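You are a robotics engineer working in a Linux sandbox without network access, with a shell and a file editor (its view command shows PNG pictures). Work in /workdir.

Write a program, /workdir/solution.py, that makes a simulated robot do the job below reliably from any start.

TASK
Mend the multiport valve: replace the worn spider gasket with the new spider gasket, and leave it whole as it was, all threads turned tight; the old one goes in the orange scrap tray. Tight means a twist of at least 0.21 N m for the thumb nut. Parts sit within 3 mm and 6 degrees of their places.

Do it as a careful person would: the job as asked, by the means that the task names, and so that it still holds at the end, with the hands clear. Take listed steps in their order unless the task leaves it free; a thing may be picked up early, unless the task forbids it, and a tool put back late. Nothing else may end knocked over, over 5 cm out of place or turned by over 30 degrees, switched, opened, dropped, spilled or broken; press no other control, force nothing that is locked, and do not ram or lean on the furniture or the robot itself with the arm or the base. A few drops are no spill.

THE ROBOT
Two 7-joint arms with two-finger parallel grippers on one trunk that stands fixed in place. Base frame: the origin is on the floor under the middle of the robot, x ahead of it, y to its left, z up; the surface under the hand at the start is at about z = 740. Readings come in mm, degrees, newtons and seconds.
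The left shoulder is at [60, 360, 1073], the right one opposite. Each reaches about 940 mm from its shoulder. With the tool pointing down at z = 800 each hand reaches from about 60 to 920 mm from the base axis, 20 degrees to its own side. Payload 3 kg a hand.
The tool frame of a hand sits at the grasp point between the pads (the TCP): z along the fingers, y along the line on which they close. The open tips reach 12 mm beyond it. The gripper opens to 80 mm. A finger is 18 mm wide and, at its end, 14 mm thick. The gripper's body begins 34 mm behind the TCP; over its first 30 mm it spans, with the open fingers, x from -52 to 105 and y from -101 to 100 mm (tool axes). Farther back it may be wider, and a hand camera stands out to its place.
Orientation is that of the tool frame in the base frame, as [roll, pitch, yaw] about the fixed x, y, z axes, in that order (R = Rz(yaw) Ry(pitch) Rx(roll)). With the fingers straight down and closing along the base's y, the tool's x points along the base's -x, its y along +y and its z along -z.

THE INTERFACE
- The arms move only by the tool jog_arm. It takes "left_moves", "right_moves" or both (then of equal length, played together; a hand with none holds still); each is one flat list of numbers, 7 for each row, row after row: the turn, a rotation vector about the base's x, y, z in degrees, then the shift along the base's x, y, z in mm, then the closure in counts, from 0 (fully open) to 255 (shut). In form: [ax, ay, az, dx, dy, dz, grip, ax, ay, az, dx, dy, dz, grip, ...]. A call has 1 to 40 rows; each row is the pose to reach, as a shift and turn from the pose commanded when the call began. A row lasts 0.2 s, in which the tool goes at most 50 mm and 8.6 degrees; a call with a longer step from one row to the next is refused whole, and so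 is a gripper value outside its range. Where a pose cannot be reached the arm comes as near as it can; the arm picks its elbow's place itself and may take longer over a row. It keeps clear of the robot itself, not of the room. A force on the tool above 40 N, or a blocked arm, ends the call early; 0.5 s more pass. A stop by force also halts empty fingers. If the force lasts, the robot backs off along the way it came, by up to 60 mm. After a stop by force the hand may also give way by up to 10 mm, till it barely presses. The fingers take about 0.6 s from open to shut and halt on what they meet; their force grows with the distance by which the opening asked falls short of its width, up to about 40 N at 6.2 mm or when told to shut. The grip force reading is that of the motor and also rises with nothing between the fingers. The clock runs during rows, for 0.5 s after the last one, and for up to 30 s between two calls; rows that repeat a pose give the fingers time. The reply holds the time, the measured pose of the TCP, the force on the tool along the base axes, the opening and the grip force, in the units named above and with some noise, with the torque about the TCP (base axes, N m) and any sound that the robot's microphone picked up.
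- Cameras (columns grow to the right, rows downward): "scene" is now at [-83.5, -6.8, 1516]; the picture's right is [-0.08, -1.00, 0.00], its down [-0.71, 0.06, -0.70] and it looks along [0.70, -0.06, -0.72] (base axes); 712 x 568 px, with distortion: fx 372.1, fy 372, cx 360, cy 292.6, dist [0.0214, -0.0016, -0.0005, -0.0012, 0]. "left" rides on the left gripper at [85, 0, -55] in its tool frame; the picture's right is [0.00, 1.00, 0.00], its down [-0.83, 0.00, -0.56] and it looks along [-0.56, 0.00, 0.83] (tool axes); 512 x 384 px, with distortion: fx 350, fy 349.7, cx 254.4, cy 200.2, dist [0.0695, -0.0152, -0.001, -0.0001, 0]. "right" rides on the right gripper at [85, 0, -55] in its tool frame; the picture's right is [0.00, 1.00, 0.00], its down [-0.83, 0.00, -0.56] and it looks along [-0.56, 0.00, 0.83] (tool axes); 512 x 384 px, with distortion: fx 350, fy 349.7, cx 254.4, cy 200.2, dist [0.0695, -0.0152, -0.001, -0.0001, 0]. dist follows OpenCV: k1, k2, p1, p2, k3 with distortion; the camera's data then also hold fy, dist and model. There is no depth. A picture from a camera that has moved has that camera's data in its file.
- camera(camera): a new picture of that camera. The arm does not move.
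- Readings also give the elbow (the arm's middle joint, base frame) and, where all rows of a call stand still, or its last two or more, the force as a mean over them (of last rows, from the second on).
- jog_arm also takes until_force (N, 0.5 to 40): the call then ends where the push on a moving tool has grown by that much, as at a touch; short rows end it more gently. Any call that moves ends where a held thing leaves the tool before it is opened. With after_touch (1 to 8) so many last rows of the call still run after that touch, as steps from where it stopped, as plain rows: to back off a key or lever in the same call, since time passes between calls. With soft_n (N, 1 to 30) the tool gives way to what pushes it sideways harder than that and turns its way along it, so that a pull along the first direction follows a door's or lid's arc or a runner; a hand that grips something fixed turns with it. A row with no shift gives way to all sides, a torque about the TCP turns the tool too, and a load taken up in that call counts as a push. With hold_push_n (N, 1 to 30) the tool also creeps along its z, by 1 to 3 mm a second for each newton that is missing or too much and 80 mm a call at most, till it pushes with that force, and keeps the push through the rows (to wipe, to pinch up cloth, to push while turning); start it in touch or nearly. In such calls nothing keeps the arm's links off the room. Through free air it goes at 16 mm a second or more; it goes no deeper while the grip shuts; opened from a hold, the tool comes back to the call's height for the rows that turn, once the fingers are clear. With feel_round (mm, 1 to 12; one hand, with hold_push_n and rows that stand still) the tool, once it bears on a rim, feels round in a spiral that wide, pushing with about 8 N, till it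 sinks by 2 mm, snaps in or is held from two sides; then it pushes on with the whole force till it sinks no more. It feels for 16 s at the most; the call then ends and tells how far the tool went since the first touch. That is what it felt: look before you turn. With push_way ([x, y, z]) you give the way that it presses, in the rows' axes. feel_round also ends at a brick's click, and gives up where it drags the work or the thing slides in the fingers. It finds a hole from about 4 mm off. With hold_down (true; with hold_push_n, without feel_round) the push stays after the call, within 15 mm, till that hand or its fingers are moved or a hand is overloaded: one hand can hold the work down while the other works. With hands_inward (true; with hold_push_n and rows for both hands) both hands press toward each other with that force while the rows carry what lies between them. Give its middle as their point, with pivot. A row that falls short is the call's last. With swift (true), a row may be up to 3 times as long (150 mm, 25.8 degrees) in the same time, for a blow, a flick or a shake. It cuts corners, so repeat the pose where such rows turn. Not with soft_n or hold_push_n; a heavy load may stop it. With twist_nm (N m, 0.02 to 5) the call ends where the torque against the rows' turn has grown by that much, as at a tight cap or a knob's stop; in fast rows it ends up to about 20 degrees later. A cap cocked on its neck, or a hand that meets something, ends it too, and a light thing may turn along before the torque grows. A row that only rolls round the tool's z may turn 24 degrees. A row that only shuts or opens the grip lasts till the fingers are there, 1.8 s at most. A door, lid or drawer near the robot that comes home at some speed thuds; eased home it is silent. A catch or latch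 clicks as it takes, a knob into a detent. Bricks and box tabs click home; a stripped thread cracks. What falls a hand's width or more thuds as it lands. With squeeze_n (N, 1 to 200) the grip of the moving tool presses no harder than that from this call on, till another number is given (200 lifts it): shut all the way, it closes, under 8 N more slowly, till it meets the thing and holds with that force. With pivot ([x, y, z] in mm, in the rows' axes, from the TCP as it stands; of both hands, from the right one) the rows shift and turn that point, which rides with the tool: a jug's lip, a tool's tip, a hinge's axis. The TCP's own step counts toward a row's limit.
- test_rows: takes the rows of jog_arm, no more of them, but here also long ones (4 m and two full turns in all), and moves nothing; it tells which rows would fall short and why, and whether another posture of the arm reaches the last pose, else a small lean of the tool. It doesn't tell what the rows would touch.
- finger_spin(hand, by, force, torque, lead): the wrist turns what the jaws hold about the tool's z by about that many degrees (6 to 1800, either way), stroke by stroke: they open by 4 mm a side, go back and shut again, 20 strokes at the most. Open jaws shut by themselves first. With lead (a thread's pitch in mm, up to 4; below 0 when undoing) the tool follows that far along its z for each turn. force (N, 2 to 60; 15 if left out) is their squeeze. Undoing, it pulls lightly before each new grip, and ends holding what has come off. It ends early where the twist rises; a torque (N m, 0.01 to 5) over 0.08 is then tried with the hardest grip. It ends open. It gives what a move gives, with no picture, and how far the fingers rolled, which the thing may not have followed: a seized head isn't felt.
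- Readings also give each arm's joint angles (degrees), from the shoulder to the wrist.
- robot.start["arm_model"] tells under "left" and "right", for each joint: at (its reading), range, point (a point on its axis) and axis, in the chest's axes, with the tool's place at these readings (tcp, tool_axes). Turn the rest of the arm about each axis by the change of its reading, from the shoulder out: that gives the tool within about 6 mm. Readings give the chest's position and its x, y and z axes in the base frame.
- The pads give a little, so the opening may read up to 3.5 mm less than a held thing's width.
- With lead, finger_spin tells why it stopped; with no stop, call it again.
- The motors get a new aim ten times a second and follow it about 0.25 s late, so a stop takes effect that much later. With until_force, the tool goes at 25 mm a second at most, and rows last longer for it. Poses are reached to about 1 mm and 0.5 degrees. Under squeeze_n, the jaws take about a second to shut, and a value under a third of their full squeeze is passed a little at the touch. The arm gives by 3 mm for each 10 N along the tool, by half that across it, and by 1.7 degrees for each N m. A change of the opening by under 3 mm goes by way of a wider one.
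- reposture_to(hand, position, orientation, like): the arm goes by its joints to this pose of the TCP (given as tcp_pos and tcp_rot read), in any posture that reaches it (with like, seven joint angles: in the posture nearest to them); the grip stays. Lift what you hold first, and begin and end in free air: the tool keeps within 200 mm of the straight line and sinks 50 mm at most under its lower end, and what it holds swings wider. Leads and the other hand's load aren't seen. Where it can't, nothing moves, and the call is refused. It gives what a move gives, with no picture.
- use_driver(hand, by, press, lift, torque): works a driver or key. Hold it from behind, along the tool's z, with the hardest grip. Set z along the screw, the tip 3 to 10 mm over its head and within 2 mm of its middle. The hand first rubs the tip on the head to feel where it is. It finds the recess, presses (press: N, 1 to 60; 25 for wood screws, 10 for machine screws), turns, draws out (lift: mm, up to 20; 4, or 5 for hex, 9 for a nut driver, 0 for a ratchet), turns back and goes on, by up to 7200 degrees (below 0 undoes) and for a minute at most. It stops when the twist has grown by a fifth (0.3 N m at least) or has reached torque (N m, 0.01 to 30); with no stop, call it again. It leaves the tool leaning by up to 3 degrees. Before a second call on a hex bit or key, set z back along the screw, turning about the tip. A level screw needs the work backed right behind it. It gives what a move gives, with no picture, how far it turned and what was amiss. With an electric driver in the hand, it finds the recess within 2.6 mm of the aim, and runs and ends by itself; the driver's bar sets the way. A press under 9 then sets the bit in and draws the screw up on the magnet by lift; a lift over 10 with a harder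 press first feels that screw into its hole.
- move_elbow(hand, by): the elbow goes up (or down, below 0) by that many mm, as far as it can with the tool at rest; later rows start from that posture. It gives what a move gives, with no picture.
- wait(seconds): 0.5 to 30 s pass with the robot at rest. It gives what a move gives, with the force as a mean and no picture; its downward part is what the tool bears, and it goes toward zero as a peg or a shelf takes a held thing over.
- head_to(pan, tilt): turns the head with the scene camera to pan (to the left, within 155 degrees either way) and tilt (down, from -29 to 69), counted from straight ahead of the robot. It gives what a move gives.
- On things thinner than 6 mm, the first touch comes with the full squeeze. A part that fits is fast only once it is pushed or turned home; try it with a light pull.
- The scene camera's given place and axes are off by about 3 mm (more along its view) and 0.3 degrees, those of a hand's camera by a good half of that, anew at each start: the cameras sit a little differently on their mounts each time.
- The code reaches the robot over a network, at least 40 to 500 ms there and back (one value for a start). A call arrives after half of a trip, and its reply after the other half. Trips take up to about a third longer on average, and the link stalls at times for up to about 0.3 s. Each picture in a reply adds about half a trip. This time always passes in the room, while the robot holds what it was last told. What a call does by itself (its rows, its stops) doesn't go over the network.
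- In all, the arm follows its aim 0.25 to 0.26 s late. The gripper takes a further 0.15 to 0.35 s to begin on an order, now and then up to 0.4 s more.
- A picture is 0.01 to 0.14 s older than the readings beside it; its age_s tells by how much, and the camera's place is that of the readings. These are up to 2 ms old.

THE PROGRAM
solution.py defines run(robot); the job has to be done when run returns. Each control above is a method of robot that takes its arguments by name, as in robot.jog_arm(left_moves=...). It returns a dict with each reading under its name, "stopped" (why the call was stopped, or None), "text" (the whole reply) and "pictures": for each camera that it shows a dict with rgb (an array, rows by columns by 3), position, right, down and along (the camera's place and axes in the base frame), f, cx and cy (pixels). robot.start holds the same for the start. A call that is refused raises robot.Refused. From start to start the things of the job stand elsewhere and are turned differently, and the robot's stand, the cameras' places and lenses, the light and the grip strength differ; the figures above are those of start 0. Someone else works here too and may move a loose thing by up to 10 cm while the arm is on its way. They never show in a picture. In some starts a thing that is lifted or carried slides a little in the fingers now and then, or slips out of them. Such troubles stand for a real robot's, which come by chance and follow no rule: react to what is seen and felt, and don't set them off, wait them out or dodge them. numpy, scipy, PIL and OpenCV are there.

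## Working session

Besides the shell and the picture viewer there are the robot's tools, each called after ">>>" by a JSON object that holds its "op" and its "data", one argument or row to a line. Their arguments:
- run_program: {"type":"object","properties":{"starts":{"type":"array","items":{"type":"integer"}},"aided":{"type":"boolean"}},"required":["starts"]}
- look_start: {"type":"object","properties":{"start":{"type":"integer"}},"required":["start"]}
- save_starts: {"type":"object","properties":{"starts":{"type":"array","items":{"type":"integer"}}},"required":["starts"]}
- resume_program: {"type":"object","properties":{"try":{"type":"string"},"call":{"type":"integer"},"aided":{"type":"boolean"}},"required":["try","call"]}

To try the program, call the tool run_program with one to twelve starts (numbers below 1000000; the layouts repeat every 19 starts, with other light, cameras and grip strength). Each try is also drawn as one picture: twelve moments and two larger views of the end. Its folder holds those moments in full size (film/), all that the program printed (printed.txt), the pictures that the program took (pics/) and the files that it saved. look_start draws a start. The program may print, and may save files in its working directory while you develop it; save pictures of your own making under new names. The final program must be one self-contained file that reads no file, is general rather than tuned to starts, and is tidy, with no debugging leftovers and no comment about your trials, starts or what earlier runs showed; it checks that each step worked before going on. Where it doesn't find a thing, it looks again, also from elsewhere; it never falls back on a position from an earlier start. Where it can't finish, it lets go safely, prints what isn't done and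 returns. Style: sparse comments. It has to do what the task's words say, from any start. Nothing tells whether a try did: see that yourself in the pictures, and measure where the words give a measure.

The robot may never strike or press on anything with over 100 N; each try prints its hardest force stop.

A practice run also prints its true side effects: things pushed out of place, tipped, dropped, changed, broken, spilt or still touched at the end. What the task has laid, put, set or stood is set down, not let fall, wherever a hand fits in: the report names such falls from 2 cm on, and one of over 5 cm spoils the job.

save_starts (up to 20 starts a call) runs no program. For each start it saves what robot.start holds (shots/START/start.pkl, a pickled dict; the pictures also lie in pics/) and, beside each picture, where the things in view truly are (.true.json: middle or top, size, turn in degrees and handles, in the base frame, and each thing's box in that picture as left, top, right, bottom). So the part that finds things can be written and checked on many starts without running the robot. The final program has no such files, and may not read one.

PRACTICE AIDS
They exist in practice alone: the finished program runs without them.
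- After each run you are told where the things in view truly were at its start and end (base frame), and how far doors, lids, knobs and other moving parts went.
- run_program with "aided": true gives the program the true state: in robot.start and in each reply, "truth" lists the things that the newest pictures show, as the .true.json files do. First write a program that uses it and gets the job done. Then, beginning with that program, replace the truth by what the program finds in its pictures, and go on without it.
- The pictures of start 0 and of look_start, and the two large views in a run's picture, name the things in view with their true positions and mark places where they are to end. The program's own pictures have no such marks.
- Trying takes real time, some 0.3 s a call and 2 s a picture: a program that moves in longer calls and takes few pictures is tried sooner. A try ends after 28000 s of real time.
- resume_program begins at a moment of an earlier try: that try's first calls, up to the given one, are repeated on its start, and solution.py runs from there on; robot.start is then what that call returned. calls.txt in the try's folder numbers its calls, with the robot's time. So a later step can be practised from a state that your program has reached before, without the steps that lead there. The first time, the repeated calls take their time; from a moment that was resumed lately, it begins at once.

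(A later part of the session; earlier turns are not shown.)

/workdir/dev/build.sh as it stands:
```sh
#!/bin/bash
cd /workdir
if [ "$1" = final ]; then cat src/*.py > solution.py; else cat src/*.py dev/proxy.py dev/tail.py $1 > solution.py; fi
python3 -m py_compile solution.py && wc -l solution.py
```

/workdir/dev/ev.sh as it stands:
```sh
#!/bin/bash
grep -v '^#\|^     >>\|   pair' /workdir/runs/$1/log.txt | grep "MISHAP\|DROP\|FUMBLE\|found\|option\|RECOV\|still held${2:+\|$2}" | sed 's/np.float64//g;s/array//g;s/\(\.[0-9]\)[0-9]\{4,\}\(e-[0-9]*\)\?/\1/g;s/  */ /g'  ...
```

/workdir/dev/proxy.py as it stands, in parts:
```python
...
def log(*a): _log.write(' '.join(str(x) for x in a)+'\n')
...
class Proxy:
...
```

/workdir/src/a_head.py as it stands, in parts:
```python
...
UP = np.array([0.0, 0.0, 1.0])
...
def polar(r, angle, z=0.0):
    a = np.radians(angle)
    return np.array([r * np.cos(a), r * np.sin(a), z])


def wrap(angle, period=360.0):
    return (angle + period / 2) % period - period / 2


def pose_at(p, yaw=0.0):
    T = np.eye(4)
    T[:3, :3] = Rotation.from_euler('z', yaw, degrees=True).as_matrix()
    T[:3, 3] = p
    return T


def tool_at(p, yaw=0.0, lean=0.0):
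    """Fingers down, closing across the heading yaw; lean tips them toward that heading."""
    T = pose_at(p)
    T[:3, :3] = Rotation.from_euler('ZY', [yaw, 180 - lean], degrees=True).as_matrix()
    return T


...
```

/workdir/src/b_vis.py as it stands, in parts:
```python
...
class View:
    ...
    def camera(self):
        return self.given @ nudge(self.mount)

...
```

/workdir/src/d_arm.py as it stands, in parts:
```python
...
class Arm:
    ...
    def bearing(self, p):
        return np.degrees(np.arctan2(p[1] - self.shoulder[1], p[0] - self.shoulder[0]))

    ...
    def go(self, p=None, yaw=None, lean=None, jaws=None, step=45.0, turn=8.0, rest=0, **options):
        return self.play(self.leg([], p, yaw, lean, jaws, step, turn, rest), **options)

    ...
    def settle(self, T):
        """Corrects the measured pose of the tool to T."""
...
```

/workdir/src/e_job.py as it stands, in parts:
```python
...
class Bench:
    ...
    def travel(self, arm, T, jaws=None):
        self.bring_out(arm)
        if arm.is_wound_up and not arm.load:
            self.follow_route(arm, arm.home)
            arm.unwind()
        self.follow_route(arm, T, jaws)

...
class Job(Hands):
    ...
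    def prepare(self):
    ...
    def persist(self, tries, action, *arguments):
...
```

```bash
cd /workdir; cp old/solution_033.py solution.py; for s in 703 707 708 709; do echo "=== $s"; dev/ev.sh 037_start$s '== stroke\|== pick\|== lay' | sed 's/axis \[[^]]*\]//;s/dyaw [^ ]*//'; done
```

```text
=== 703
** FUMBLE handle 124 -98
-- found handle [ 607.86 -254.61 754.04] yaw -6.8 tilt 88.1  | est-true [-0.71 -1.39 1.69]  true [573.0, -240.0, 752.0] yaw 51.0 tilt 90
-- option right None
-- option left None
-- option right (-171, (([ 545.82, -219.99, 756.99]), (141.1), (-37.1)), (53,), (90.0))
== pick_up handle
== lay
-- option right (-130, (([ 605.72, -311.04, 758.76]), (180.0), (-37.1)), (), False)
-- found handle [ 676.15 -297.37 755.36] yaw 108.4 tilt 90.4  | est-true [-0.95 -1.02 2.5 ]  true [641.0, -308.0, 752.0] yaw 89.0 tilt 90
-- option right (53, (([ 676.19, -293.37, 779.27]), (89.4), (7.0)), (([ 0.24, 24. , 0. ]),), False)
== stroke handle
-- found handle [ 675.52 -298.85 753.99] yaw 84.4 tilt 89.9  | est-true [-0.14 -0.56 0.67]  true [639.0, -308.0, 752.0] yaw 86.0 tilt 90
-- option right (52, (([ 675.77, -294.86, 778.01]), (86.3), (7.0)), (([ 1.51, 23.95, 0. ]),), False)
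== stroke handle
-- found handle [ 674.69 -301.11 754.37] yaw 75.2 tilt 89.8  | est-true [-0.59 -1.13 1.41]  true [638.0, -307.0, 752.0] yaw 82.0 tilt 90
-- option right (50, (([ 675.24, -297.15, 778.42]), (82.2), (7.0)), (([ 3.25, 23.78, 0. ]),), False)
== stroke handle
-- found handle [ 672.71 -308.61 741.22] yaw -17.1 tilt 2.5  | est-true [-0.34 -0.58 1.83]  true [639.0, -297.0, 752.0] yaw -17.0 tilt 0
-- option right None
-- option left None
-- option right (-23, (([ 672.71, -308.61, 754.81]), (-37.1), (7.0)), (53,), (7.0))
== pick_up handle
== lay
-- option right (29, (([ 795.77, -320.99, 754.81]), (0.0), (7.0)), (), False)
-- found handle [ 790.31 -322.27 741.68] yaw -0.4 tilt 2.7  | est-true [-1.49 -0.49 2.26]  true [756.0, -321.0, 752.0] yaw 0.0 tilt 0
-- found handle [ 679.73 -110.64 878.8 ] yaw -0.2 tilt 2.6  | est-true [-0.79 -0.58 1.14]  true [644.0, -110.0, 888.0] yaw 0.0 tilt 3
PRINT RECOVERED 0 98
** FUMBLE handle 52 -78
-- found handle [ 689.57 -163.23 850.55] yaw -28.9 tilt 0.2  | est-true [-0.98 -0.88 1.52]  true [659.0, -145.0, 861.0] yaw -29.0 tilt 0
-- option right None
-- option left None
-- option right (0, (([ 628.24, -129.46, 865. ]), (-28.8), (0.0)), (53,), (7.0))
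== pick_up handle
== lay
-- option right (18, (([ 726.93, -312.19, 754.81]), (-15.0), (7.0)), (), False)
-- found handle [ 793.88 -330.88 741.34] yaw -15.1 tilt 2.1  | est-true [-0.61 -1.16 1.85]  true [760.0, -320.0, 752.0] yaw -15.0 tilt 0
-- found handle [ 679.81 -110.59 878.89] yaw 0.2 tilt 3.4  | est-true [-0.71 -0.35 1.19]  true [644.0, -110.0, 888.0] yaw 0.0 tilt 3
PRINT RECOVERED 1 44
** FUMBLE handle 102 -62
-- found handle [ 836.82 -169.81 742.12] yaw 72.3 tilt 0.6  | est-true [-0.23 -1.05 2.17]  true [826.0, -203.0, 752.0] yaw 72.0 tilt 0
-- option right None
-- option left None
-- option right (-56, (([ 815.56, -236.5 , 757.81]), (32.3), (27.0)), (53,), (27.0))
== pick_up handle
== lay
-- option right (24, (([ 716.93, -339.79, 757.81]), (14.9), (27.0)), (), False)
-- found handle [ 782.44 -321.33 741.67] yaw 14.5 tilt 1.2  | est-true [-1.17 -0.46 2.27]  true [749.0, -330.0, 752.0] yaw 15.0 tilt 0
-- found handle [ 680.42 -111.4 879.24] yaw -0.2 tilt 2.9  | est-true [-0.12 -1.16 1.48]  true [644.0, -110.0, 888.0] yaw 0.0 tilt 3
PRINT RECOVERED 2 42
** FUMBLE handle 40 -92
-- found handle [ 663.93 -169.34 864.97] yaw 79.6 tilt 92.2  | est-true [-0.31 -0.9 1.97]  true [633.0, -147.0, 861.0] yaw 79.0 tilt 92
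-- option right (26, (([ 667.14, -166.94, 888.5 ]), (37.0), (7.0)), (([19.15, 14.47, 0. ]),), False)
== stroke handle
-- found handle [ 660.7 -169.71 850.04] yaw -61.8 tilt 0.3  | est-true [-0.36 -1.02 1.07]  true [644.0, -137.0, 861.0] yaw -62.0 tilt 0
-- option right None
-- option left None
-- option right (-7, (([ 627.58, -108.05, 864.59]), (128.1), (0.0)), (53,), (7.0))
== pick_up handle
== lay
-- option right (10, (([ 726.93, -312.19, 754.81]), (164.9), (7.0)), (), False)
-- found handle [ 794.19 -332.51 741.44] yaw -15.2 tilt 1.3  | est-true [-0.35 -0.88 1.86]  true [760.0, -322.0, 752.0] yaw -15.0 tilt 0
-- found handle [ 680.59 -111.77 878.98] yaw -0.3 tilt 3.0  | est-true [ 0.09 -1.31 1.36]  true [644.0, -110.0, 888.0] yaw 0.0 tilt 3
PRINT RECOVERED 3 54
** FUMBLE handle 65 -121
!! MISHAP in find the handle is not found
PRINT LOST 4 the handle is not found
=== 707
** FUMBLE handle 120 -114
-- found handle [ 691.62 -223.27 754.68] yaw 28.5 tilt 90.2  | est-true [-0.45 -0.94 1.78]  true [668.0, -193.0, 752.0] yaw 21.0 tilt 90
-- option right None
-- option left None
-- option right (-198, (([ 680.38, -227.5 , 757.14]), (80.9), (16.6)), (53,), (-90.0))
== pick_up handle
== lay
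-- option right (-102, (([ 722.06, -642.02, 758.99]), (60.0), (16.6)), (), False)
-- found handle [ 735.14 -644.24 754.95] yaw -13.5 tilt 90.5  | est-true [-1.21 -0.09 1.86]  true [744.0, -607.0, 752.0] yaw -30.0 tilt 90
-- option right (7, (([ 738.6 , -646.25, 778.85]), (-30.0), (7.0)), (([ 20.77, -12.02, 0. ]),), False)
== stroke handle
-- found handle [ 729.67 -640.1 741.72] yaw -129.3 tilt 1.4  | est-true [-0.25 -0.4 1.56]  true [753.0, -612.0, 752.0] yaw 231.0 tilt 0
-- option right None
-- option left None
-- option right (0, (([ 751.86, -613.03, 754.8 ]), (50.6), (7.0)), (53,), (7.0))
== pick_up handle
== lay
-- option right (30, (([ 740.89, -611.4 , 754.8 ]), (149.9), (7.0)), (), False)
-- found handle [ 769.32 -629.27 741.22] yaw -29.8 tilt 1.9  | est-true [-0.64 -1.06 1.45]  true [739.0, -610.0, 752.0] yaw -30.0 tilt 0
-- found handle [ 780.85 -110.56 878.67] yaw 0.3 tilt 4.0  | est-true [ 0.2 -1.11 0.52]  true [744.0, -110.0, 888.0] yaw 0.0 tilt 3
PRINT RECOVERED 0 68
** FUMBLE handle 67 -67
-- found handle [ 809.25 -201.03 843.56] yaw -39.3 tilt 7.2  | est-true [-0.58 -1.04 1.56]  true [782.0, -179.0, 857.0] yaw -39.0 tilt 6
-- option right None
-- option left None
-- option right (-10, (([ 809.38, -202.84, 862.45]), (-39.2), (-4.9)), (53,), (7.0))
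== pick_up handle
== lay
-- option right (21, (([ 785.64, -630.49, 759.26]), (-7.1), (7.0)), (), False)
-- found handle [ 785.16 -630.47 741.51] yaw -0.5 tilt 0.9  | est-true [-0.66 -0.17 2.06]  true [750.0, -630.0, 752.0] yaw 0.0 tilt 0
-- found handle [ 780.72 -110.59 878.87] yaw 0.2 tilt 3.8  | est-true [-0.86 -1.13 0.96]  true [745.0, -110.0, 888.0] yaw 0.0 tilt 3
PRINT RECOVERED 1 47
** FUMBLE handle 97 -108
-- found handle [ 621.14 -346.03 741.01] yaw -125.2 tilt 0.4  | est-true [-0.05 -0.63 0.94]  true [642.0, -316.0, 752.0] yaw 235.0 tilt 0
-- option right None
-- option left None
-- option right (3, (([ 661.44, -288.8 , 754.8 ]), (54.8), (7.0)), (53,), (7.0))
== pick_up handle
== lay
-- option right (16, (([ 707.17, -602.1 , 754.99]), (165.0), (-0.2)), (), False)
-- found handle [ 773.37 -620.62 742.3 ] yaw -15.2 tilt 2.1  | est-true [-0.91 -0.21 3.59]  true [740.0, -611.0, 752.0] yaw -15.0 tilt 0
-- found handle [ 780.75 -110.81 878.9 ] yaw 0.3 tilt 3.3  | est-true [ 0.18 -0.26 1.02]  true [744.0, -111.0, 888.0] yaw 0.0 tilt 3
PRINT RECOVERED 2 42
** FUMBLE handle 34 -98
!! MISHAP in find the handle is not found
PRINT LOST 3 the handle is not found
=== 708
** FUMBLE handle 75 114
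!! MISHAP in find the handle is not found
PRINT LOST 0 the handle is not found
=== 709
** FUMBLE handle 83 65
-- found handle [628.2 281.11 753.86] yaw 110.0 tilt 88.0  | est-true [-0.81 -0.78 1.39]  true [631.0, 244.0, 752.0] yaw 164.0 tilt 90
-- option left (55, (([624.34, 282.17, 778.27]), (-15.4), (7.0)), (([-23.14, 6.38, 0. ]),), False)
== stroke handle
-- found handle [630.35 282.19 751.47] yaw 103.6 tilt 87.6  | est-true [ 1.37 0.26 -0.92]  true [630.0, 244.0, 752.0] yaw 163.0 tilt 90
-- option left (55, (([626.51, 283.34, 775.97]), (-16.8), (7.0)), (([-22.97, 6.97, 0. ]),), False)
== stroke handle
-- found handle [629.3 281.89 752.52] yaw 111.5 tilt 88.2  | est-true [ 1.12 -0.05 -0.07]  true [628.0, 244.0, 752.0] yaw 161.0 tilt 90
-- option left (53, (([625.5 , 283.17, 776.9 ]), (-18.6), (7.0)), (([-22.73, 7.69, 0. ]),), False)
== stroke handle
-- found handle [631.84 279.27 739.85] yaw 63.8 tilt 0.8  | est-true [0.1 0.02 0.16]  true [616.0, 247.0, 752.0] yaw 64.0 tilt 0
-- found handle [680.31 39.32 878.44] yaw 0.1 tilt 3.2  | est-true [-0.28 -0.53 0.5 ]  true [644.0, 40.0, 888.0] yaw 0.0 tilt 3
PRINT RECOVERED 0 62
** FUMBLE handle 55 88
-- found handle [670.58 86.12 874.05] yaw -128.7 tilt 179.3  | est-true [-0.82 -0.05 1.01]  true [649.0, 58.0, 861.0] yaw 231.0 tilt 180
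-- option left None
-- option right None
-- option left (-160, (([626.89, 31.45, 865.96]), (-128.7), (-18.0)), (53,), (162.0))
== pick_up handle
== lay
-- option left (-222, (([615.52, 249.49, 756.52]), (-180.0), (-18.1)), (), False)
-- found handle [685.13 247.77 764.74] yaw 179.4 tilt 177.1  | est-true [-0.84 -0.26 0.69]  true [650.0, 249.0, 752.0] yaw 179.0 tilt 180
-- option left (54, (([685.32, 264.37, 776.76]), (-90.5), (7.0)), (([ 0.25, 24. , 0. ]),), False)
== stroke handle
-- found handle [685.06 250.82 765.22] yaw -179.9 tilt 177.9  | est-true [-0.98 0.2 1.35]  true [650.0, 251.0, 752.0] yaw 180.0 tilt 180
-- option left (53, (([685.05, 235.26, 777.23]), (-89.9), (7.0)), (([ 0.04, -24. , 0. ]),), False)
== stroke handle
-- found handle [685.72 231.48 753.22] yaw -0.2 tilt 86.9  | est-true [-0.38 0.43 1.65]  true [649.0, 239.0, 752.0] yaw -83.0 tilt 90
-- option left (54, (([686.16, 227.49, 777.88]), (-83.6), (7.0)), (([ 2.64, -23.85, 0. ]),), False)
== stroke handle
-- found handle [684.24 232.88 753.29] yaw -11.9 tilt 88.9  | est-true [-1.19 0.11 1.25]  true [648.0, 239.0, 752.0] yaw -81.0 tilt 90
-- option left (52, (([684.86, 228.92, 777.52]), (-81.0), (7.0)), (([ 3.75, -23.71, 0. ]),), False)
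== stroke handle
-- found handle [682.96 236.04 754.33] yaw -38.9 tilt 89.1  | est-true [-0.83 0.48 1.78]  true [646.0, 239.0, 752.0] yaw -77.0 tilt 90
-- option left (57, (([683.87, 232.14, 778.52]), (-76.7), (7.0)), (([ 5.49, -23.36, 0. ]),), False)
== stroke handle
!! MISHAP in rescue the handle cannot be stood up
-- found handle [681.09 238.61 753.58] yaw -21.0 tilt 89.1  | est-true [-0.84 0.51 1.32]  true [644.0, 239.0, 752.0] yaw -73.0 tilt 90
-- option left (55, (([682.26, 234.78, 777.76]), (-72.9), (7.0)), (([ 7.05, -22.94, 0. ]),), False)
== stroke handle
-- found handle [680.15 239.18 754.17] yaw -30.6 tilt 89.2  | est-true [-0.78 -0.04 1.71]  true [643.0, 238.0, 752.0] yaw -70.0 tilt 90
-- option left (54, (([681.53, 235.42, 778.34]), (-69.7), (7.0)), (([ 8.31, -22.51, 0. ]),), False)
== stroke handle
-- found handle [678.58 241.95 754.16] yaw -23.0 tilt 89.0  | est-true [-1.11 -0.43 1.65]  true [642.0, 238.0, 752.0] yaw -65.0 tilt 90
-- option left (54, (([680.27, 238.33, 778.37]), (-64.9), (7.0)), (([ 10.17, -21.74, 0. ]),), False)
== stroke handle
-- found handle [674.81 248.46 741.11] yaw 34.3 tilt 1.2  | est-true [-0.79 -0.03 1.12]  true [646.0, 228.0, 752.0] yaw 34.0 tilt 0
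-- found handle [679.23 39.2 878.6 ] yaw -0.1 tilt 3.5  | est-true [-0.36 -0.46 0.63]  true [643.0, 40.0, 888.0] yaw 0.0 tilt 3
PRINT RECOVERED 1 138
** FUMBLE handle 108 61
-- found handle [820.78 202.19 764.94] yaw -75.0 tilt 179.5  | est-true [-0.99 -0.58 0.86]  true [831.0, 168.0, 752.0] yaw -75.0 tilt 180
-- option left (-14, (([805.22, 198.04, 776.94]), (15.0), (7.0)), (([-23.18, -6.22, 0. ]),), False)
== stroke handle
-- found handle [798.06 197.17 754.12] yaw 147.3 tilt 88.4  | est-true [-0.95 -0.23 1.38]  true [817.0, 164.0, 752.0] yaw 190.0 tilt 90
-- option left (-28, (([794.11, 196.47, 778.44]), (9.8), (7.0)), (([-23.64, -4.12, 0. ]),), False)
== stroke handle
-- found handle [800.18 196.82 753.75] yaw 136.3 tilt 88.0  | est-true [-0.84 -0.11 1.19]  true [818.0, 163.0, 752.0] yaw 188.0 tilt 90
-- option left (-27, (([796.21, 196.24, 778.16]), (8.1), (7.0)), (([-23.76, -3.41, 0. ]),), False)
== stroke handle
-- found handle [800.47 196.61 754.16] yaw 134.0 tilt 87.8  | est-true [-0.77 0.09 1.54]  true [817.0, 162.0, 752.0] yaw 186.0 tilt 90
-- option left (-32, (([796.49, 196.17, 778.63]), (6.1), (7.0)), (([-23.86, -2.56, 0. ]),), False)
== stroke handle
-- found handle [799.43 196.17 753.69] yaw 130.0 tilt 87.8  | est-true [-0.29 0.44 1.19]  true [815.0, 161.0, 752.0] yaw 185.0 tilt 90
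-- option left (-30, (([795.44, 195.78, 778.16]), (5.3), (7.0)), (([-23.9 , -2.23, 0. ]),), False)
== stroke handle
-- found handle [800.4 195.57 753.79] yaw 134.2 tilt 88.3  | est-true [-0.22 0.07 1.2 ]  true [814.0, 160.0, 752.0] yaw 182.0 tilt 90
-- option left (-29, (([796.4 , 195.41, 778.14]), (2.2), (7.0)), (([-23.98, -0.93, 0. ]),), False)
== stroke handle
!! MISHAP in rescue the handle cannot be stood up
-- found handle [804.51 194.86 741.31] yaw 85.1 tilt 0.5  | est-true [-0.66 0.02 1.39]  true [802.0, 159.0, 752.0] yaw 85.0 tilt 0
-- found handle [678.81 39.64 878.41] yaw -0.1 tilt 3.2  | est-true [-0.73 0. 0.64]  true [643.0, 40.0, 888.0] yaw 0.0 tilt 3
PRINT RECOVERED 2 89
** FUMBLE handle 64 96
!! MISHAP in find the handle is not found
PRINT LOST 3 the handle is not found
```

```bash
cd /workdir; cat > dev/x7.py <<'E'

def run(robot):
    robot=Proxy(robot); _robot.append(robot); job=Job(robot); job.prepare(); h=job.handle; job.persist(8,job.attempt,*job.steps[0]); arm=h.arm
    def views():
        robot.camera(camera=arm.side)
        o=[o for o in robot.truth if 'handle' in o['name']]; log('TRUTH',o); return o[0]
    o=views(); axis=h.pose[:3,0].copy()
    for sgn,off,sh,rest in [x for x in ((1,16,8,5),(-1,15,9,5),(1,15,12,5),(-1,14,12,5),(1,16,11,5),(-1,17,9,5)) for _ in range(4)]:
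        axis=max([polar(1,o['yaw']+a) for a in range(0,360,90)],key=lambda v:v@axis)
        hub=np.array(o['centre'])+36*axis; way=np.cross(UP,axis)*sgn
        h.pose=pose_at((*hub[:2],job.table),np.degrees(np.arctan2(axis[1],axis[0])))
        p=np.append(hub[:2],job.table+26+12)+way*off
        yaw=np.degrees(np.arctan2(way[1],way[0])); yaw=arm.bearing(p)+wrap(yaw-arm.bearing(p),180)
        job.travel(arm,tool_at(p+UP*8,yaw),0); arm.settle(tool_at(p+UP*8,yaw))
        arm.go(p-UP*12,step=2,until_force=3); log('ROLL',sgn,off,sh,'touch',arm.p[2]-job.table-12)
        arm.go(arm.p+way*sh,step=2,rest=rest,hold_push_n=6)
        arm.go(np.append(arm.p[:2],job.table+60),step=10); o=views()
E
dev/build.sh dev/x7.py
```

```text
1746 solution.py
```

>>> {"op": "run_program", "data": {
  "starts": [711,730],
  "aided": true
}}

```text
start 711: the program ran to its end; ended at 302 s after 197 calls; force stops 0; side effects: none; picture: runs/038_start711/film.png
truly, at the start (base frame, mm): new spider gasket middle [737.0, -301.0, 763.0], turned -76.0 degrees; valve cover middle [696.0, -10.0, 851.0], turned -90.0 degrees; valve handle middle [644.0, -10.0, 887.0], turned -90.0 degrees; thumb nut middle [772.0, -10.0, 853.0], turned -90.0 degrees; thumb nut middle [627.0, 65.0, 853.0], turned -90.0 degrees; thumb nut middle [627.0, -86.0, 853.0], turned -90.0 degrees; scrap top [700.0, 390.0, 744.0], turned -90.0 degrees; orange scrap tray middle [700.0, 390.0, 752.0], turned -90.0 degrees; gasket board middle [736.0, -301.0, 750.0], turned -76.0 degrees
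truly, at the end (base frame, mm): new spider gasket middle [737.0, -301.0, 763.0], turned -76.0 degrees; valve rotor middle [680.0, -9.0, 849.0], turned -90.0 degrees; valve cover middle [696.0, -10.0, 851.0], turned -90.0 degrees; valve handle middle [731.0, -702.0, 752.0], turned -91.0 degrees; thumb nut middle [772.0, -10.0, 853.0], turned -90.0 degrees; thumb nut middle [627.0, 65.0, 853.0], turned -90.0 degrees; thumb nut middle [627.0, -86.0, 853.0], turned -90.0 degrees; scrap top [700.0, 390.0, 744.0], turned -90.0 degrees; gasket board middle [736.0, -301.0, 750.0], turned -76.0 degrees

start 730: the program ran to its end; ended at 357 s after 196 calls; force stops 0; side effects: none; picture: runs/038_start730/film.png
truly, at the start (base frame, mm): new spider gasket middle [737.0, -301.0, 763.0], turned -76.0 degrees; valve cover middle [696.0, -10.0, 851.0], turned -90.0 degrees; valve handle middle [644.0, -10.0, 887.0], turned -90.0 degrees; thumb nut middle [772.0, -10.0, 853.0], turned -90.0 degrees; thumb nut middle [627.0, 65.0, 853.0], turned -90.0 degrees; thumb nut middle [627.0, -85.0, 853.0], turned -90.0 degrees; scrap top [700.0, 390.0, 744.0], turned -90.0 degrees; orange scrap tray middle [700.0, 390.0, 752.0], turned -90.0 degrees
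truly, at the end (base frame, mm): new spider gasket middle [737.0, -301.0, 763.0], turned -76.0 degrees; valve rotor middle [680.0, -11.0, 849.0], turned -90.0 degrees; valve cover middle [697.0, -10.0, 851.0], turned -90.0 degrees; valve handle middle [726.0, -717.0, 752.0], turned -87.0 degrees; thumb nut middle [772.0, -10.0, 853.0], turned -90.0 degrees; thumb nut middle [627.0, 65.0, 853.0], turned -90.0 degrees; thumb nut middle [627.0, -85.0, 853.0], turned -90.0 degrees; scrap top [700.0, 390.0, 744.0], turned -90.0 degrees; gasket board middle [736.0, -301.0, 750.0], turned -76.0 degrees
```

```bash
cd /workdir; cp old/solution_033.py solution.py; for s in 711 730; do grep "TRUTH\|ROLL\|hold_pu" runs/038_start$s/log.txt | sed "s/.*hold_pu=. p\[[^ ]* [^ ]* \([^]]*\)\].*F\(\[[^]]*\]\).*/\1\2/;s/TRUTH.*'centre'/\nT/;s/'size'[^]]*\],//;s/, 'foot.*//;s/\(\.[0-9]\)[0-9]\{4,\}/\1/" | tr '\n' ' ' | sed 's/T:/\nT:/g'; echo; done
```

```text
 
T: [724.0, -708.0, 752.0],  'yaw': -90.0, 'tilt': 0 ROLL 1 16 8 touch 23.8 776.2[-1.3 -1.6 5.8]  
T: [724.0, -701.0, 752.0],  'yaw': -90.0, 'tilt': 0 ROLL 1 16 8 touch 23.9 776.9[-0.7 -0.7 6.0]  
T: [725.0, -693.0, 752.0],  'yaw': -87.0, 'tilt': 0 ROLL 1 16 8 touch 23.7 776.1[-0.7 -2.4 6.9]  
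T: [725.0, -686.0, 752.0],  'yaw': -87.0, 'tilt': 0 ROLL 1 16 8 touch 23.6 776.7[-0.2 0.3 5.5]  
T: [724.0, -678.0, 752.0],  'yaw': -84.0, 'tilt': 0 ROLL -1 15 9 touch 23.7 776.1[-0.2 1.7 6.8]  
T: [726.0, -686.0, 752.0],  'yaw': -84.0, 'tilt': 0 ROLL -1 15 9 touch 23.8 776.4[-0.5 1.7 5.9]  
T: [727.0, -694.0, 752.0],  'yaw': -85.0, 'tilt': 0 ROLL -1 15 9 touch 23.7 776.9[-0.6 -0.2 5.6]  
T: [729.0, -704.0, 752.0],  'yaw': -87.0, 'tilt': 0 ROLL -1 15 9 touch 23.8 776.9[0.4 0.0 7.3]  
T: [729.0, -713.0, 752.0],  'yaw': -90.0, 'tilt': 0 ROLL 1 15 12 touch 23.9 776.9[-0.4 0.9 5.2]  
T: [730.0, -704.0, 752.0],  'yaw': -90.0, 'tilt': 0 ROLL 1 15 12 touch 23.7 776.1[-0.2 -1.3 6.0]  
T: [729.0, -692.0, 752.0],  'yaw': -90.0, 'tilt': 0 ROLL 1 15 12 touch 23.8 776.2[0.7 0.3 5.8]  
T: [729.0, -680.0, 752.0],  'yaw': -90.0, 'tilt': 0 ROLL 1 15 12 touch 23.9 776.2[-1.6 -0.6 6.6]  
T: [729.0, -668.0, 752.0],  'yaw': -90.0, 'tilt': 0 ROLL -1 14 12 touch 23.7 776.2[0.9 2.2 5.4]  
T: [729.0, -679.0, 752.0],  'yaw': -90.0, 'tilt': 0 ROLL -1 14 12 touch 23.7 776.2[-0.2 1.9 6.4]  
T: [730.0, -690.0, 752.0],  'yaw': -90.0, 'tilt': 0 ROLL -1 14 12 touch 23.7 776.1[0.9 1.1 4.9]  
T: [730.0, -702.0, 752.0],  'yaw': -90.0, 'tilt': 0 ROLL -1 14 12 touch 23.7 775.9[0.3 1.1 5.0]  
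T: [729.0, -714.0, 752.0],  'yaw': -90.0, 'tilt': 0 ROLL 1 16 11 touch 23.9 776.1[-0.7 -1.4 5.4]  
T: [730.0, -703.0, 752.0],  'yaw': -90.0, 'tilt': 0 ROLL 1 16 11 touch 23.7 776.2[-0.6 -0.5 6.8]  
T: [729.0, -693.0, 752.0],  'yaw': -90.0, 'tilt': 0 ROLL 1 16 11 touch 23.8 776.8[-0.2 -0.1 5.0]  
T: [729.0, -682.0, 752.0],  'yaw': -86.0, 'tilt': 0 ROLL 1 16 11 touch 23.9 776.7[-1.3 0.4 4.9]  
T: [729.0, -674.0, 752.0],  'yaw': -84.0, 'tilt': 0 ROLL -1 17 9 touch 23.8 776.7[1.8 0.4 5.6]  
T: [729.0, -682.0, 752.0],  'yaw': -86.0, 'tilt': 0 ROLL -1 17 9 touch 23.8 776.6[0.8 -0.8 5.8]  
T: [730.0, -689.0, 752.0],  'yaw': -88.0, 'tilt': 0 ROLL -1 17 9 touch 23.8 776.6[0.2 -1.1 7.0]  
T: [730.0, -694.0, 752.0],  'yaw': -89.0, 'tilt': 0 ROLL -1 17 9 touch 23.8 776.5[0.4 -0.4 5.4]  
T: [731.0, -702.0, 752.0],  'yaw': -91.0, 'tilt': 0 
 
T: [715.0, -701.0, 752.0],  'yaw': -90.0, 'tilt': 0 ROLL 1 16 8 touch 23.7 776.7[-0.8 -0.9 5.9]  
T: [716.0, -694.0, 752.0],  'yaw': -88.0, 'tilt': 0 ROLL 1 16 8 touch 23.6 776.8[-0.2 0.6 6.0]  
T: [716.0, -687.0, 752.0],  'yaw': -86.0, 'tilt': 0 ROLL 1 16 8 touch 23.8 776.7[-1.0 0.7 5.7]  
T: [716.0, -684.0, 752.0],  'yaw': -85.0, 'tilt': 0 ROLL 1 16 8 touch 23.7 776.9[-0.3 -0.1 6.7]  
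T: [716.0, -675.0, 752.0],  'yaw': -82.0, 'tilt': 0 ROLL -1 15 9 touch 23.8 776.2[-0.6 0.4 6.2]  
T: [718.0, -684.0, 752.0],  'yaw': -82.0, 'tilt': 0 ROLL -1 15 9 touch 23.8 776.2[-1.2 0.5 6.8]  
T: [719.0, -693.0, 752.0],  'yaw': -82.0, 'tilt': 0 ROLL -1 15 9 touch 23.6 776.4[-0.1 1.7 7.2]  
T: [721.0, -701.0, 752.0],  'yaw': -82.0, 'tilt': 0 ROLL -1 15 9 touch 23.8 776.8[0.9 -0.2 5.6]  
T: [721.0, -709.0, 752.0],  'yaw': -85.0, 'tilt': 0 ROLL 1 15 12 touch 23.8 776.2[0.8 -0.5 5.3]  
T: [721.0, -698.0, 752.0],  'yaw': -85.0, 'tilt': 0 ROLL 1 15 12 touch 23.5 775.9[-1.6 1.7 6.9]  
T: [721.0, -694.0, 752.0],  'yaw': -83.0, 'tilt': 0 ROLL 1 15 12 touch 23.7 776.1[-2.1 -1.1 7.2]  
T: [720.0, -683.0, 752.0],  'yaw': -83.0, 'tilt': 0 ROLL 1 15 12 touch 23.8 776.2[-0.6 -2.2 6.2]  
T: [719.0, -671.0, 752.0],  'yaw': -82.0, 'tilt': 0 ROLL -1 14 12 touch 23.8 776.2[0.0 1.7 6.1]  
T: [721.0, -682.0, 752.0],  'yaw': -82.0, 'tilt': 0 ROLL -1 14 12 touch 23.7 776.5[1.2 0.8 5.6]  
T: [723.0, -694.0, 752.0],  'yaw': -83.0, 'tilt': 0 ROLL -1 14 12 touch 23.7 776.3[0.6 1.8 6.2]  
T: [726.0, -705.0, 752.0],  'yaw': -83.0, 'tilt': 0 ROLL -1 14 12 touch 23.7 776.3[-0.5 1.4 5.9]  
T: [727.0, -716.0, 752.0],  'yaw': -83.0, 'tilt': 0 ROLL 1 16 11 touch 23.7 776.0[-0.6 0.7 5.9]  
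T: [727.0, -712.0, 752.0],  'yaw': -81.0, 'tilt': 0 ROLL 1 16 11 touch 23.7 776.8[-0.7 -0.3 5.6]  
T: [725.0, -706.0, 752.0],  'yaw': -78.0, 'tilt': 0 ROLL 1 16 11 touch 23.7 777.0[0.0 -0.3 5.6]  
T: [723.0, -694.0, 752.0],  'yaw': -76.0, 'tilt': 0 ROLL 1 16 11 touch 23.8 776.0[-1.7 0.8 5.0]  
T: [723.0, -696.0, 752.0],  'yaw': -79.0, 'tilt': 0 ROLL -1 17 9 touch 23.8 775.5[1.1 -0.8 4.4]  
T: [723.0, -697.0, 752.0],  'yaw': -82.0, 'tilt': 0 ROLL -1 17 9 touch 24.0 775.8[0.8 -1.5 6.1]  
T: [724.0, -702.0, 752.0],  'yaw': -84.0, 'tilt': 0 ROLL -1 17 9 touch 23.6 776.6[0.5 -0.3 4.3]  
T: [724.0, -712.0, 752.0],  'yaw': -87.0, 'tilt': 0 ROLL -1 17 9 touch 23.8 776.7[0.2 -0.1 5.4]  
T: [726.0, -717.0, 752.0],  'yaw': -87.0, 'tilt': 0 
```

```bash
cd /workdir; sed -i 's/((1,16,8,5).*(-1,17,9,5))/((1,17,14,5),(-1,16,16,5),(1,17,17,5),(-1,18,12,5),(1,16,20,5),(-1,17,14,5))/' dev/x7.py; dev/build.sh dev/x7.py
```

```text
1746 solution.py
```

>>> {"op": "run_program", "data": {
  "starts": [711,730],
  "aided": true
}}

```text
start 711: the program ran to its end; ended at 336 s after 188 calls; force stops 0; side effects: none; picture: runs/039_start711/film.png
truly, at the start (base frame, mm): new spider gasket middle [737.0, -301.0, 763.0], turned -76.0 degrees; valve cover middle [696.0, -10.0, 851.0], turned -90.0 degrees; valve handle middle [644.0, -10.0, 887.0], turned -90.0 degrees; thumb nut middle [772.0, -10.0, 853.0], turned -90.0 degrees; thumb nut middle [627.0, 65.0, 853.0], turned -90.0 degrees; thumb nut middle [627.0, -86.0, 853.0], turned -90.0 degrees; scrap top [700.0, 390.0, 744.0], turned -90.0 degrees; orange scrap tray middle [700.0, 390.0, 752.0], turned -90.0 degrees; gasket board middle [736.0, -301.0, 750.0], turned -76.0 degrees
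truly, at the end (base frame, mm): new spider gasket middle [737.0, -301.0, 763.0], turned -76.0 degrees; valve rotor middle [680.0, -9.0, 849.0], turned -90.0 degrees; valve cover middle [696.0, -10.0, 851.0], turned -90.0 degrees; valve handle middle [717.0, -656.0, 752.0], turned -80.0 degrees; thumb nut middle [772.0, -10.0, 853.0], turned -90.0 degrees; thumb nut middle [627.0, 65.0, 853.0], turned -90.0 degrees; thumb nut middle [627.0, -86.0, 853.0], turned -90.0 degrees; scrap top [700.0, 390.0, 744.0], turned -90.0 degrees; gasket board middle [736.0, -301.0, 750.0], turned -76.0 degrees

start 730: the program ran to its end; ended at 367 s after 182 calls; force stops 0; side effects: none; picture: runs/039_start730/film.png
truly, at the start (base frame, mm): new spider gasket middle [737.0, -301.0, 763.0], turned -76.0 degrees; valve cover middle [696.0, -10.0, 851.0], turned -90.0 degrees; valve handle middle [644.0, -10.0, 887.0], turned -90.0 degrees; thumb nut middle [772.0, -10.0, 853.0], turned -90.0 degrees; thumb nut middle [627.0, 65.0, 853.0], turned -90.0 degrees; thumb nut middle [627.0, -85.0, 853.0], turned -90.0 degrees; scrap top [700.0, 390.0, 744.0], turned -90.0 degrees; orange scrap tray middle [700.0, 390.0, 752.0], turned -90.0 degrees
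truly, at the end (base frame, mm): new spider gasket middle [737.0, -301.0, 763.0], turned -76.0 degrees; valve rotor middle [680.0, -10.0, 849.0], turned -90.0 degrees; valve cover middle [696.0, -10.0, 851.0], turned -90.0 degrees; valve handle middle [686.0, -667.0, 752.0], turned -8.0 degrees; thumb nut middle [772.0, -10.0, 853.0], turned -90.0 degrees; thumb nut middle [627.0, 65.0, 853.0], turned -90.0 degrees; thumb nut middle [627.0, -85.0, 853.0], turned -90.0 degrees; scrap top [700.0, 390.0, 744.0], turned -90.0 degrees; gasket board middle [736.0, -301.0, 750.0], turned -76.0 degrees
```

```bash
cd /workdir; cp old/solution_033.py solution.py; cat > dev/roll.sh <<'E'
for s in 711 730; do grep "TRUTH\|ROLL\|hold_pu" runs/$1_start$s/log.txt | sed "s/.*hold_pu=[0-9]* p\[[^ ]* [^ ]* \([^]]*\)\].*F\(\[[^]]*\]\).*/\1\2/;s/TRUTH.*'centre'/\nT/;s/'size'[^]]*\],//;s/, 'foot.*//;s/\(\.[0-9]\)[0-9]\{4,\}/\1/" | tr '\n' ' ' | sed 's/T:/\nT:/g'; echo; done; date
E
bash dev/roll.sh 039
```

```text
 
T: [724.0, -710.0, 752.0],  'yaw': -90.0, 'tilt': 0 ROLL 1 17 14 touch 23.7 761.5[-0.7 0.4 -0.6]  
T: [724.0, -698.0, 752.0],  'yaw': 172.0, 'tilt': 90 ROLL 1 17 14 touch 25.9 762.8[-0.8 -0.2 -0.5]  
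T: [724.0, -689.0, 752.0],  'yaw': 71.0, 'tilt': 180 ROLL 1 17 14 touch 23.6 764.6[-0.2 -0.4 -0.1]  
T: [724.0, -689.0, 752.0],  'yaw': 72.0, 'tilt': 180 ROLL 1 17 14 touch 23.8 764.0[0.2 0.8 0.4]  
T: [727.0, -678.0, 752.0],  'yaw': -27.0, 'tilt': 90 ROLL -1 16 16 touch 25.8 762.4[0.9 -0.4 0.0]  
T: [722.0, -690.0, 752.0],  'yaw': 72.0, 'tilt': 180 ROLL -1 16 16 touch 23.7 760.6[-0.4 0.2 -0.1]  
T: [717.0, -700.0, 752.0],  'yaw': 169.0, 'tilt': 90 ROLL -1 16 16 touch 26.0 761.1[0.4 0.1 0.2]  
T: [715.0, -703.0, 752.0],  'yaw': 168.0, 'tilt': 90 ROLL -1 16 16 touch 25.7 759.3[0.3 0.1 -0.5]  
T: [711.0, -716.0, 752.0],  'yaw': -94.0, 'tilt': 0 ROLL 1 17 17 touch 23.7 757.7[-0.2 0.5 0.1]  
T: [711.0, -704.0, 752.0],  'yaw': 167.0, 'tilt': 90 ROLL 1 17 17 touch 26.1 760.3[0.2 0.2 0.5]  
T: [713.0, -692.0, 752.0],  'yaw': 69.0, 'tilt': 180 ROLL 1 17 17 touch 23.8 759.5[0.0 -0.1 -0.2]  
T: [719.0, -679.0, 752.0],  'yaw': -27.0, 'tilt': 90 ROLL 1 17 17 touch 26.0 759.2[1.1 0.3 0.3]  
T: [724.0, -668.0, 752.0],  'yaw': -125.0, 'tilt': 0 ROLL -1 18 12 touch 23.7 763.5[-0.1 -0.3 -1.4]  
T: [716.0, -677.0, 752.0],  'yaw': -27.0, 'tilt': 90 ROLL -1 18 12 touch 25.9 777.1[-1.1 -1.3 5.9]  
T: [717.0, -676.0, 752.0],  'yaw': -25.0, 'tilt': 90 ROLL -1 18 12 touch 26.1 762.1[0.6 0.1 -0.1]  
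T: [713.0, -683.0, 752.0],  'yaw': 74.0, 'tilt': 180 ROLL -1 18 12 touch 23.7 762.2[0.9 0.6 -0.4]  
T: [712.0, -681.0, 752.0],  'yaw': 77.0, 'tilt': 180 ROLL 1 16 20 touch 23.6 776.1[-0.4 0.9 5.8]  
T: [717.0, -662.0, 752.0],  'yaw': 77.0, 'tilt': 180 ROLL 1 16 20 touch 23.6 776.2[0.0 -1.3 6.3]  
T: [722.0, -643.0, 752.0],  'yaw': 78.0, 'tilt': 180 ROLL 1 16 20 touch 23.7 755.0[0.6 -0.2 -0.7]  
T: [725.0, -628.0, 752.0],  'yaw': -17.0, 'tilt': 90 ROLL 1 16 20 touch 25.9 755.3[0.3 0.7 0.1]  
T: [728.0, -616.0, 752.0],  'yaw': -115.0, 'tilt': 0 ROLL -1 17 14 touch 23.6 762.9[-0.1 -1.0 -0.4]  
T: [723.0, -626.0, 752.0],  'yaw': -18.0, 'tilt': 90 ROLL -1 17 14 touch 25.7 762.1[0.3 0.1 -0.5]  
T: [719.0, -637.0, 752.0],  'yaw': 80.0, 'tilt': 180 ROLL -1 17 14 touch 23.8 761.8[-0.3 0.6 0.2]  
T: [717.0, -644.0, 752.0],  'yaw': -179.0, 'tilt': 90 ROLL -1 17 14 touch 25.7 763.1[-0.2 0.2 0.3]  
T: [717.0, -656.0, 752.0],  'yaw': -80.0, 'tilt': 0 
 
T: [713.0, -700.0, 752.0],  'yaw': -90.0, 'tilt': 0 ROLL 1 17 14 touch 23.8 763.1[-0.1 0.5 -0.6]  
T: [713.0, -689.0, 752.0],  'yaw': 172.0, 'tilt': 90 ROLL 1 17 14 touch 26.1 762.4[-0.4 -0.2 0.1]  
T: [713.0, -679.0, 752.0],  'yaw': 74.0, 'tilt': 180 ROLL 1 17 14 touch 23.9 763.4[-0.2 0.1 -0.2]  
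T: [713.0, -677.0, 752.0],  'yaw': 74.0, 'tilt': 180 ROLL 1 17 14 touch 24.0 760.9[-0.3 0.6 0.0]  
T: [716.0, -667.0, 752.0],  'yaw': -26.0, 'tilt': 90 ROLL -1 16 16 touch 26.3 761.7[0.6 0.5 -1.0]  
T: [711.0, -678.0, 752.0],  'yaw': 73.0, 'tilt': 180 ROLL -1 16 16 touch 23.7 776.2[-0.7 2.2 7.4]  
T: [707.0, -693.0, 752.0],  'yaw': 72.0, 'tilt': 180 ROLL -1 16 16 touch 23.8 763.6[-0.5 -0.8 0.2]  
T: [703.0, -703.0, 752.0],  'yaw': 169.0, 'tilt': 90 ROLL -1 16 16 touch 25.9 760.5[0.3 -0.5 -0.2]  
T: [700.0, -711.0, 752.0],  'yaw': -90.0, 'tilt': 0 ROLL 1 17 17 touch 23.7 755.5[-0.1 -0.2 0.3]  
T: [699.0, -702.0, 752.0],  'yaw': 173.0, 'tilt': 90 ROLL 1 17 17 touch 25.9 756.8[-1.1 -0.5 0.1]  
T: [700.0, -693.0, 752.0],  'yaw': 75.0, 'tilt': 180 ROLL 1 17 17 touch 23.8 757.4[0.1 0.1 -0.1]  
T: [699.0, -693.0, 752.0],  'yaw': 74.0, 'tilt': 180 ROLL 1 17 17 touch 23.8 757.9[0.5 -0.1 -0.5]  
T: [703.0, -680.0, 752.0],  'yaw': -24.0, 'tilt': 90 ROLL -1 18 12 touch 26.0 763.2[0.0 0.8 0.5]  
T: [699.0, -686.0, 752.0],  'yaw': 77.0, 'tilt': 180 ROLL -1 18 12 touch 24.0 763.9[-0.2 -0.5 -0.3]  
T: [695.0, -695.0, 752.0],  'yaw': 177.0, 'tilt': 90 ROLL -1 18 12 touch 26.2 763.5[0.0 0.7 -0.9]  
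T: [694.0, -692.0, 752.0],  'yaw': 180.0, 'tilt': 90 ROLL -1 18 12 touch 25.9 764.1[-0.7 0.4 0.8]  
T: [692.0, -690.0, 752.0],  'yaw': -178.0, 'tilt': 90 ROLL 1 16 20 touch 25.9 757.4[0.2 0.1 -0.5]  
T: [690.0, -679.0, 752.0],  'yaw': 83.0, 'tilt': 180 ROLL 1 16 20 touch 23.8 760.1[0.4 0.0 -0.3]  
T: [693.0, -663.0, 752.0],  'yaw': -11.0, 'tilt': 90 ROLL 1 16 20 touch 25.9 757.4[-0.3 0.1 0.1]  
T: [694.0, -654.0, 752.0],  'yaw': -110.0, 'tilt': 0 ROLL 1 16 20 touch 23.7 753.3[0.5 0.3 -0.2]  
T: [698.0, -643.0, 752.0],  'yaw': 152.0, 'tilt': 90 ROLL -1 17 14 touch 26.1 763.9[-0.4 0.2 0.3]  
T: [697.0, -643.0, 752.0],  'yaw': 153.0, 'tilt': 90 ROLL -1 17 14 touch 26.1 765.2[-0.2 -0.2 0.0]  
T: [692.0, -645.0, 752.0],  'yaw': -106.0, 'tilt': 0 ROLL -1 17 14 touch 23.8 776.8[-0.5 1.1 7.2]  
T: [689.0, -657.0, 752.0],  'yaw': -107.0, 'tilt': 0 ROLL -1 17 14 touch 23.8 760.5[-0.2 0.9 -0.7]  
T: [686.0, -667.0, 752.0],  'yaw': -8.0, 'tilt': 90 
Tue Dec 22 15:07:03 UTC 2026
```

```bash
cd /workdir && ls && ls src dev old && cmp solution.py old/solution_033.py && wc -l src/*.py && cat dev/build.sh
```

```text
__pycache__
dev
log.txt
old
pics
runs
shots
solution.py
src
start0
dev:
build.sh
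e1.py
e2.py
e3.py
e4.py
e5.py
e6.py
e7.py
e8.py
e9.py
ed.py
ev.sh
geo.py
lib0.py
lib1.py
m.png
m2.png
m3.png
mock.py
mont.py
off.py
proxy.py
resume.sh
roll.sh
t.py
tail.py
v1.py
v2.py
v3.py
v4.py
v5.py
v6.py
v7.py
v8.py
v9.py
w1.py
w10.py
w11.py
w12.py
w13.py
w14.py
w15.py
w2.py
w20.py
w21.py
w22.py
w23.py
w24.py
w25.py
w26.py
w27.py
w28.py
w29.py
w3.py
w30.py
w31.py
w32.py
w33.py
w34.py
w35.py
w36.py
w37.py
w4.py
w40.py
w41.py
w42.py
w43.py
w44.py
w45.py
w5.py
w6.py
w7.py
w8.py
w9.py
x.py
x1.py
x2.py
x3.py
x4.py
x5.py
x6.py
x7.py
x8.py

old:
solution_033.py
src_030
src_033
src_v18

src:
a_head.py
b_vis.py
c_parts.py
d_arm.py
e_job.py
  106 src/a_head.py
  298 src/b_vis.py
  238 src/c_parts.py
  168 src/d_arm.py
  800 src/e_job.py
 1610 total
#!/bin/bash
cd /workdir
if [ "$1" = final ]; then cat src/*.py > solution.py; else cat src/*.py dev/proxy.py dev/tail.py $1 > solution.py; fi
python3 -m py_compile solution.py && wc -l solution.py
```

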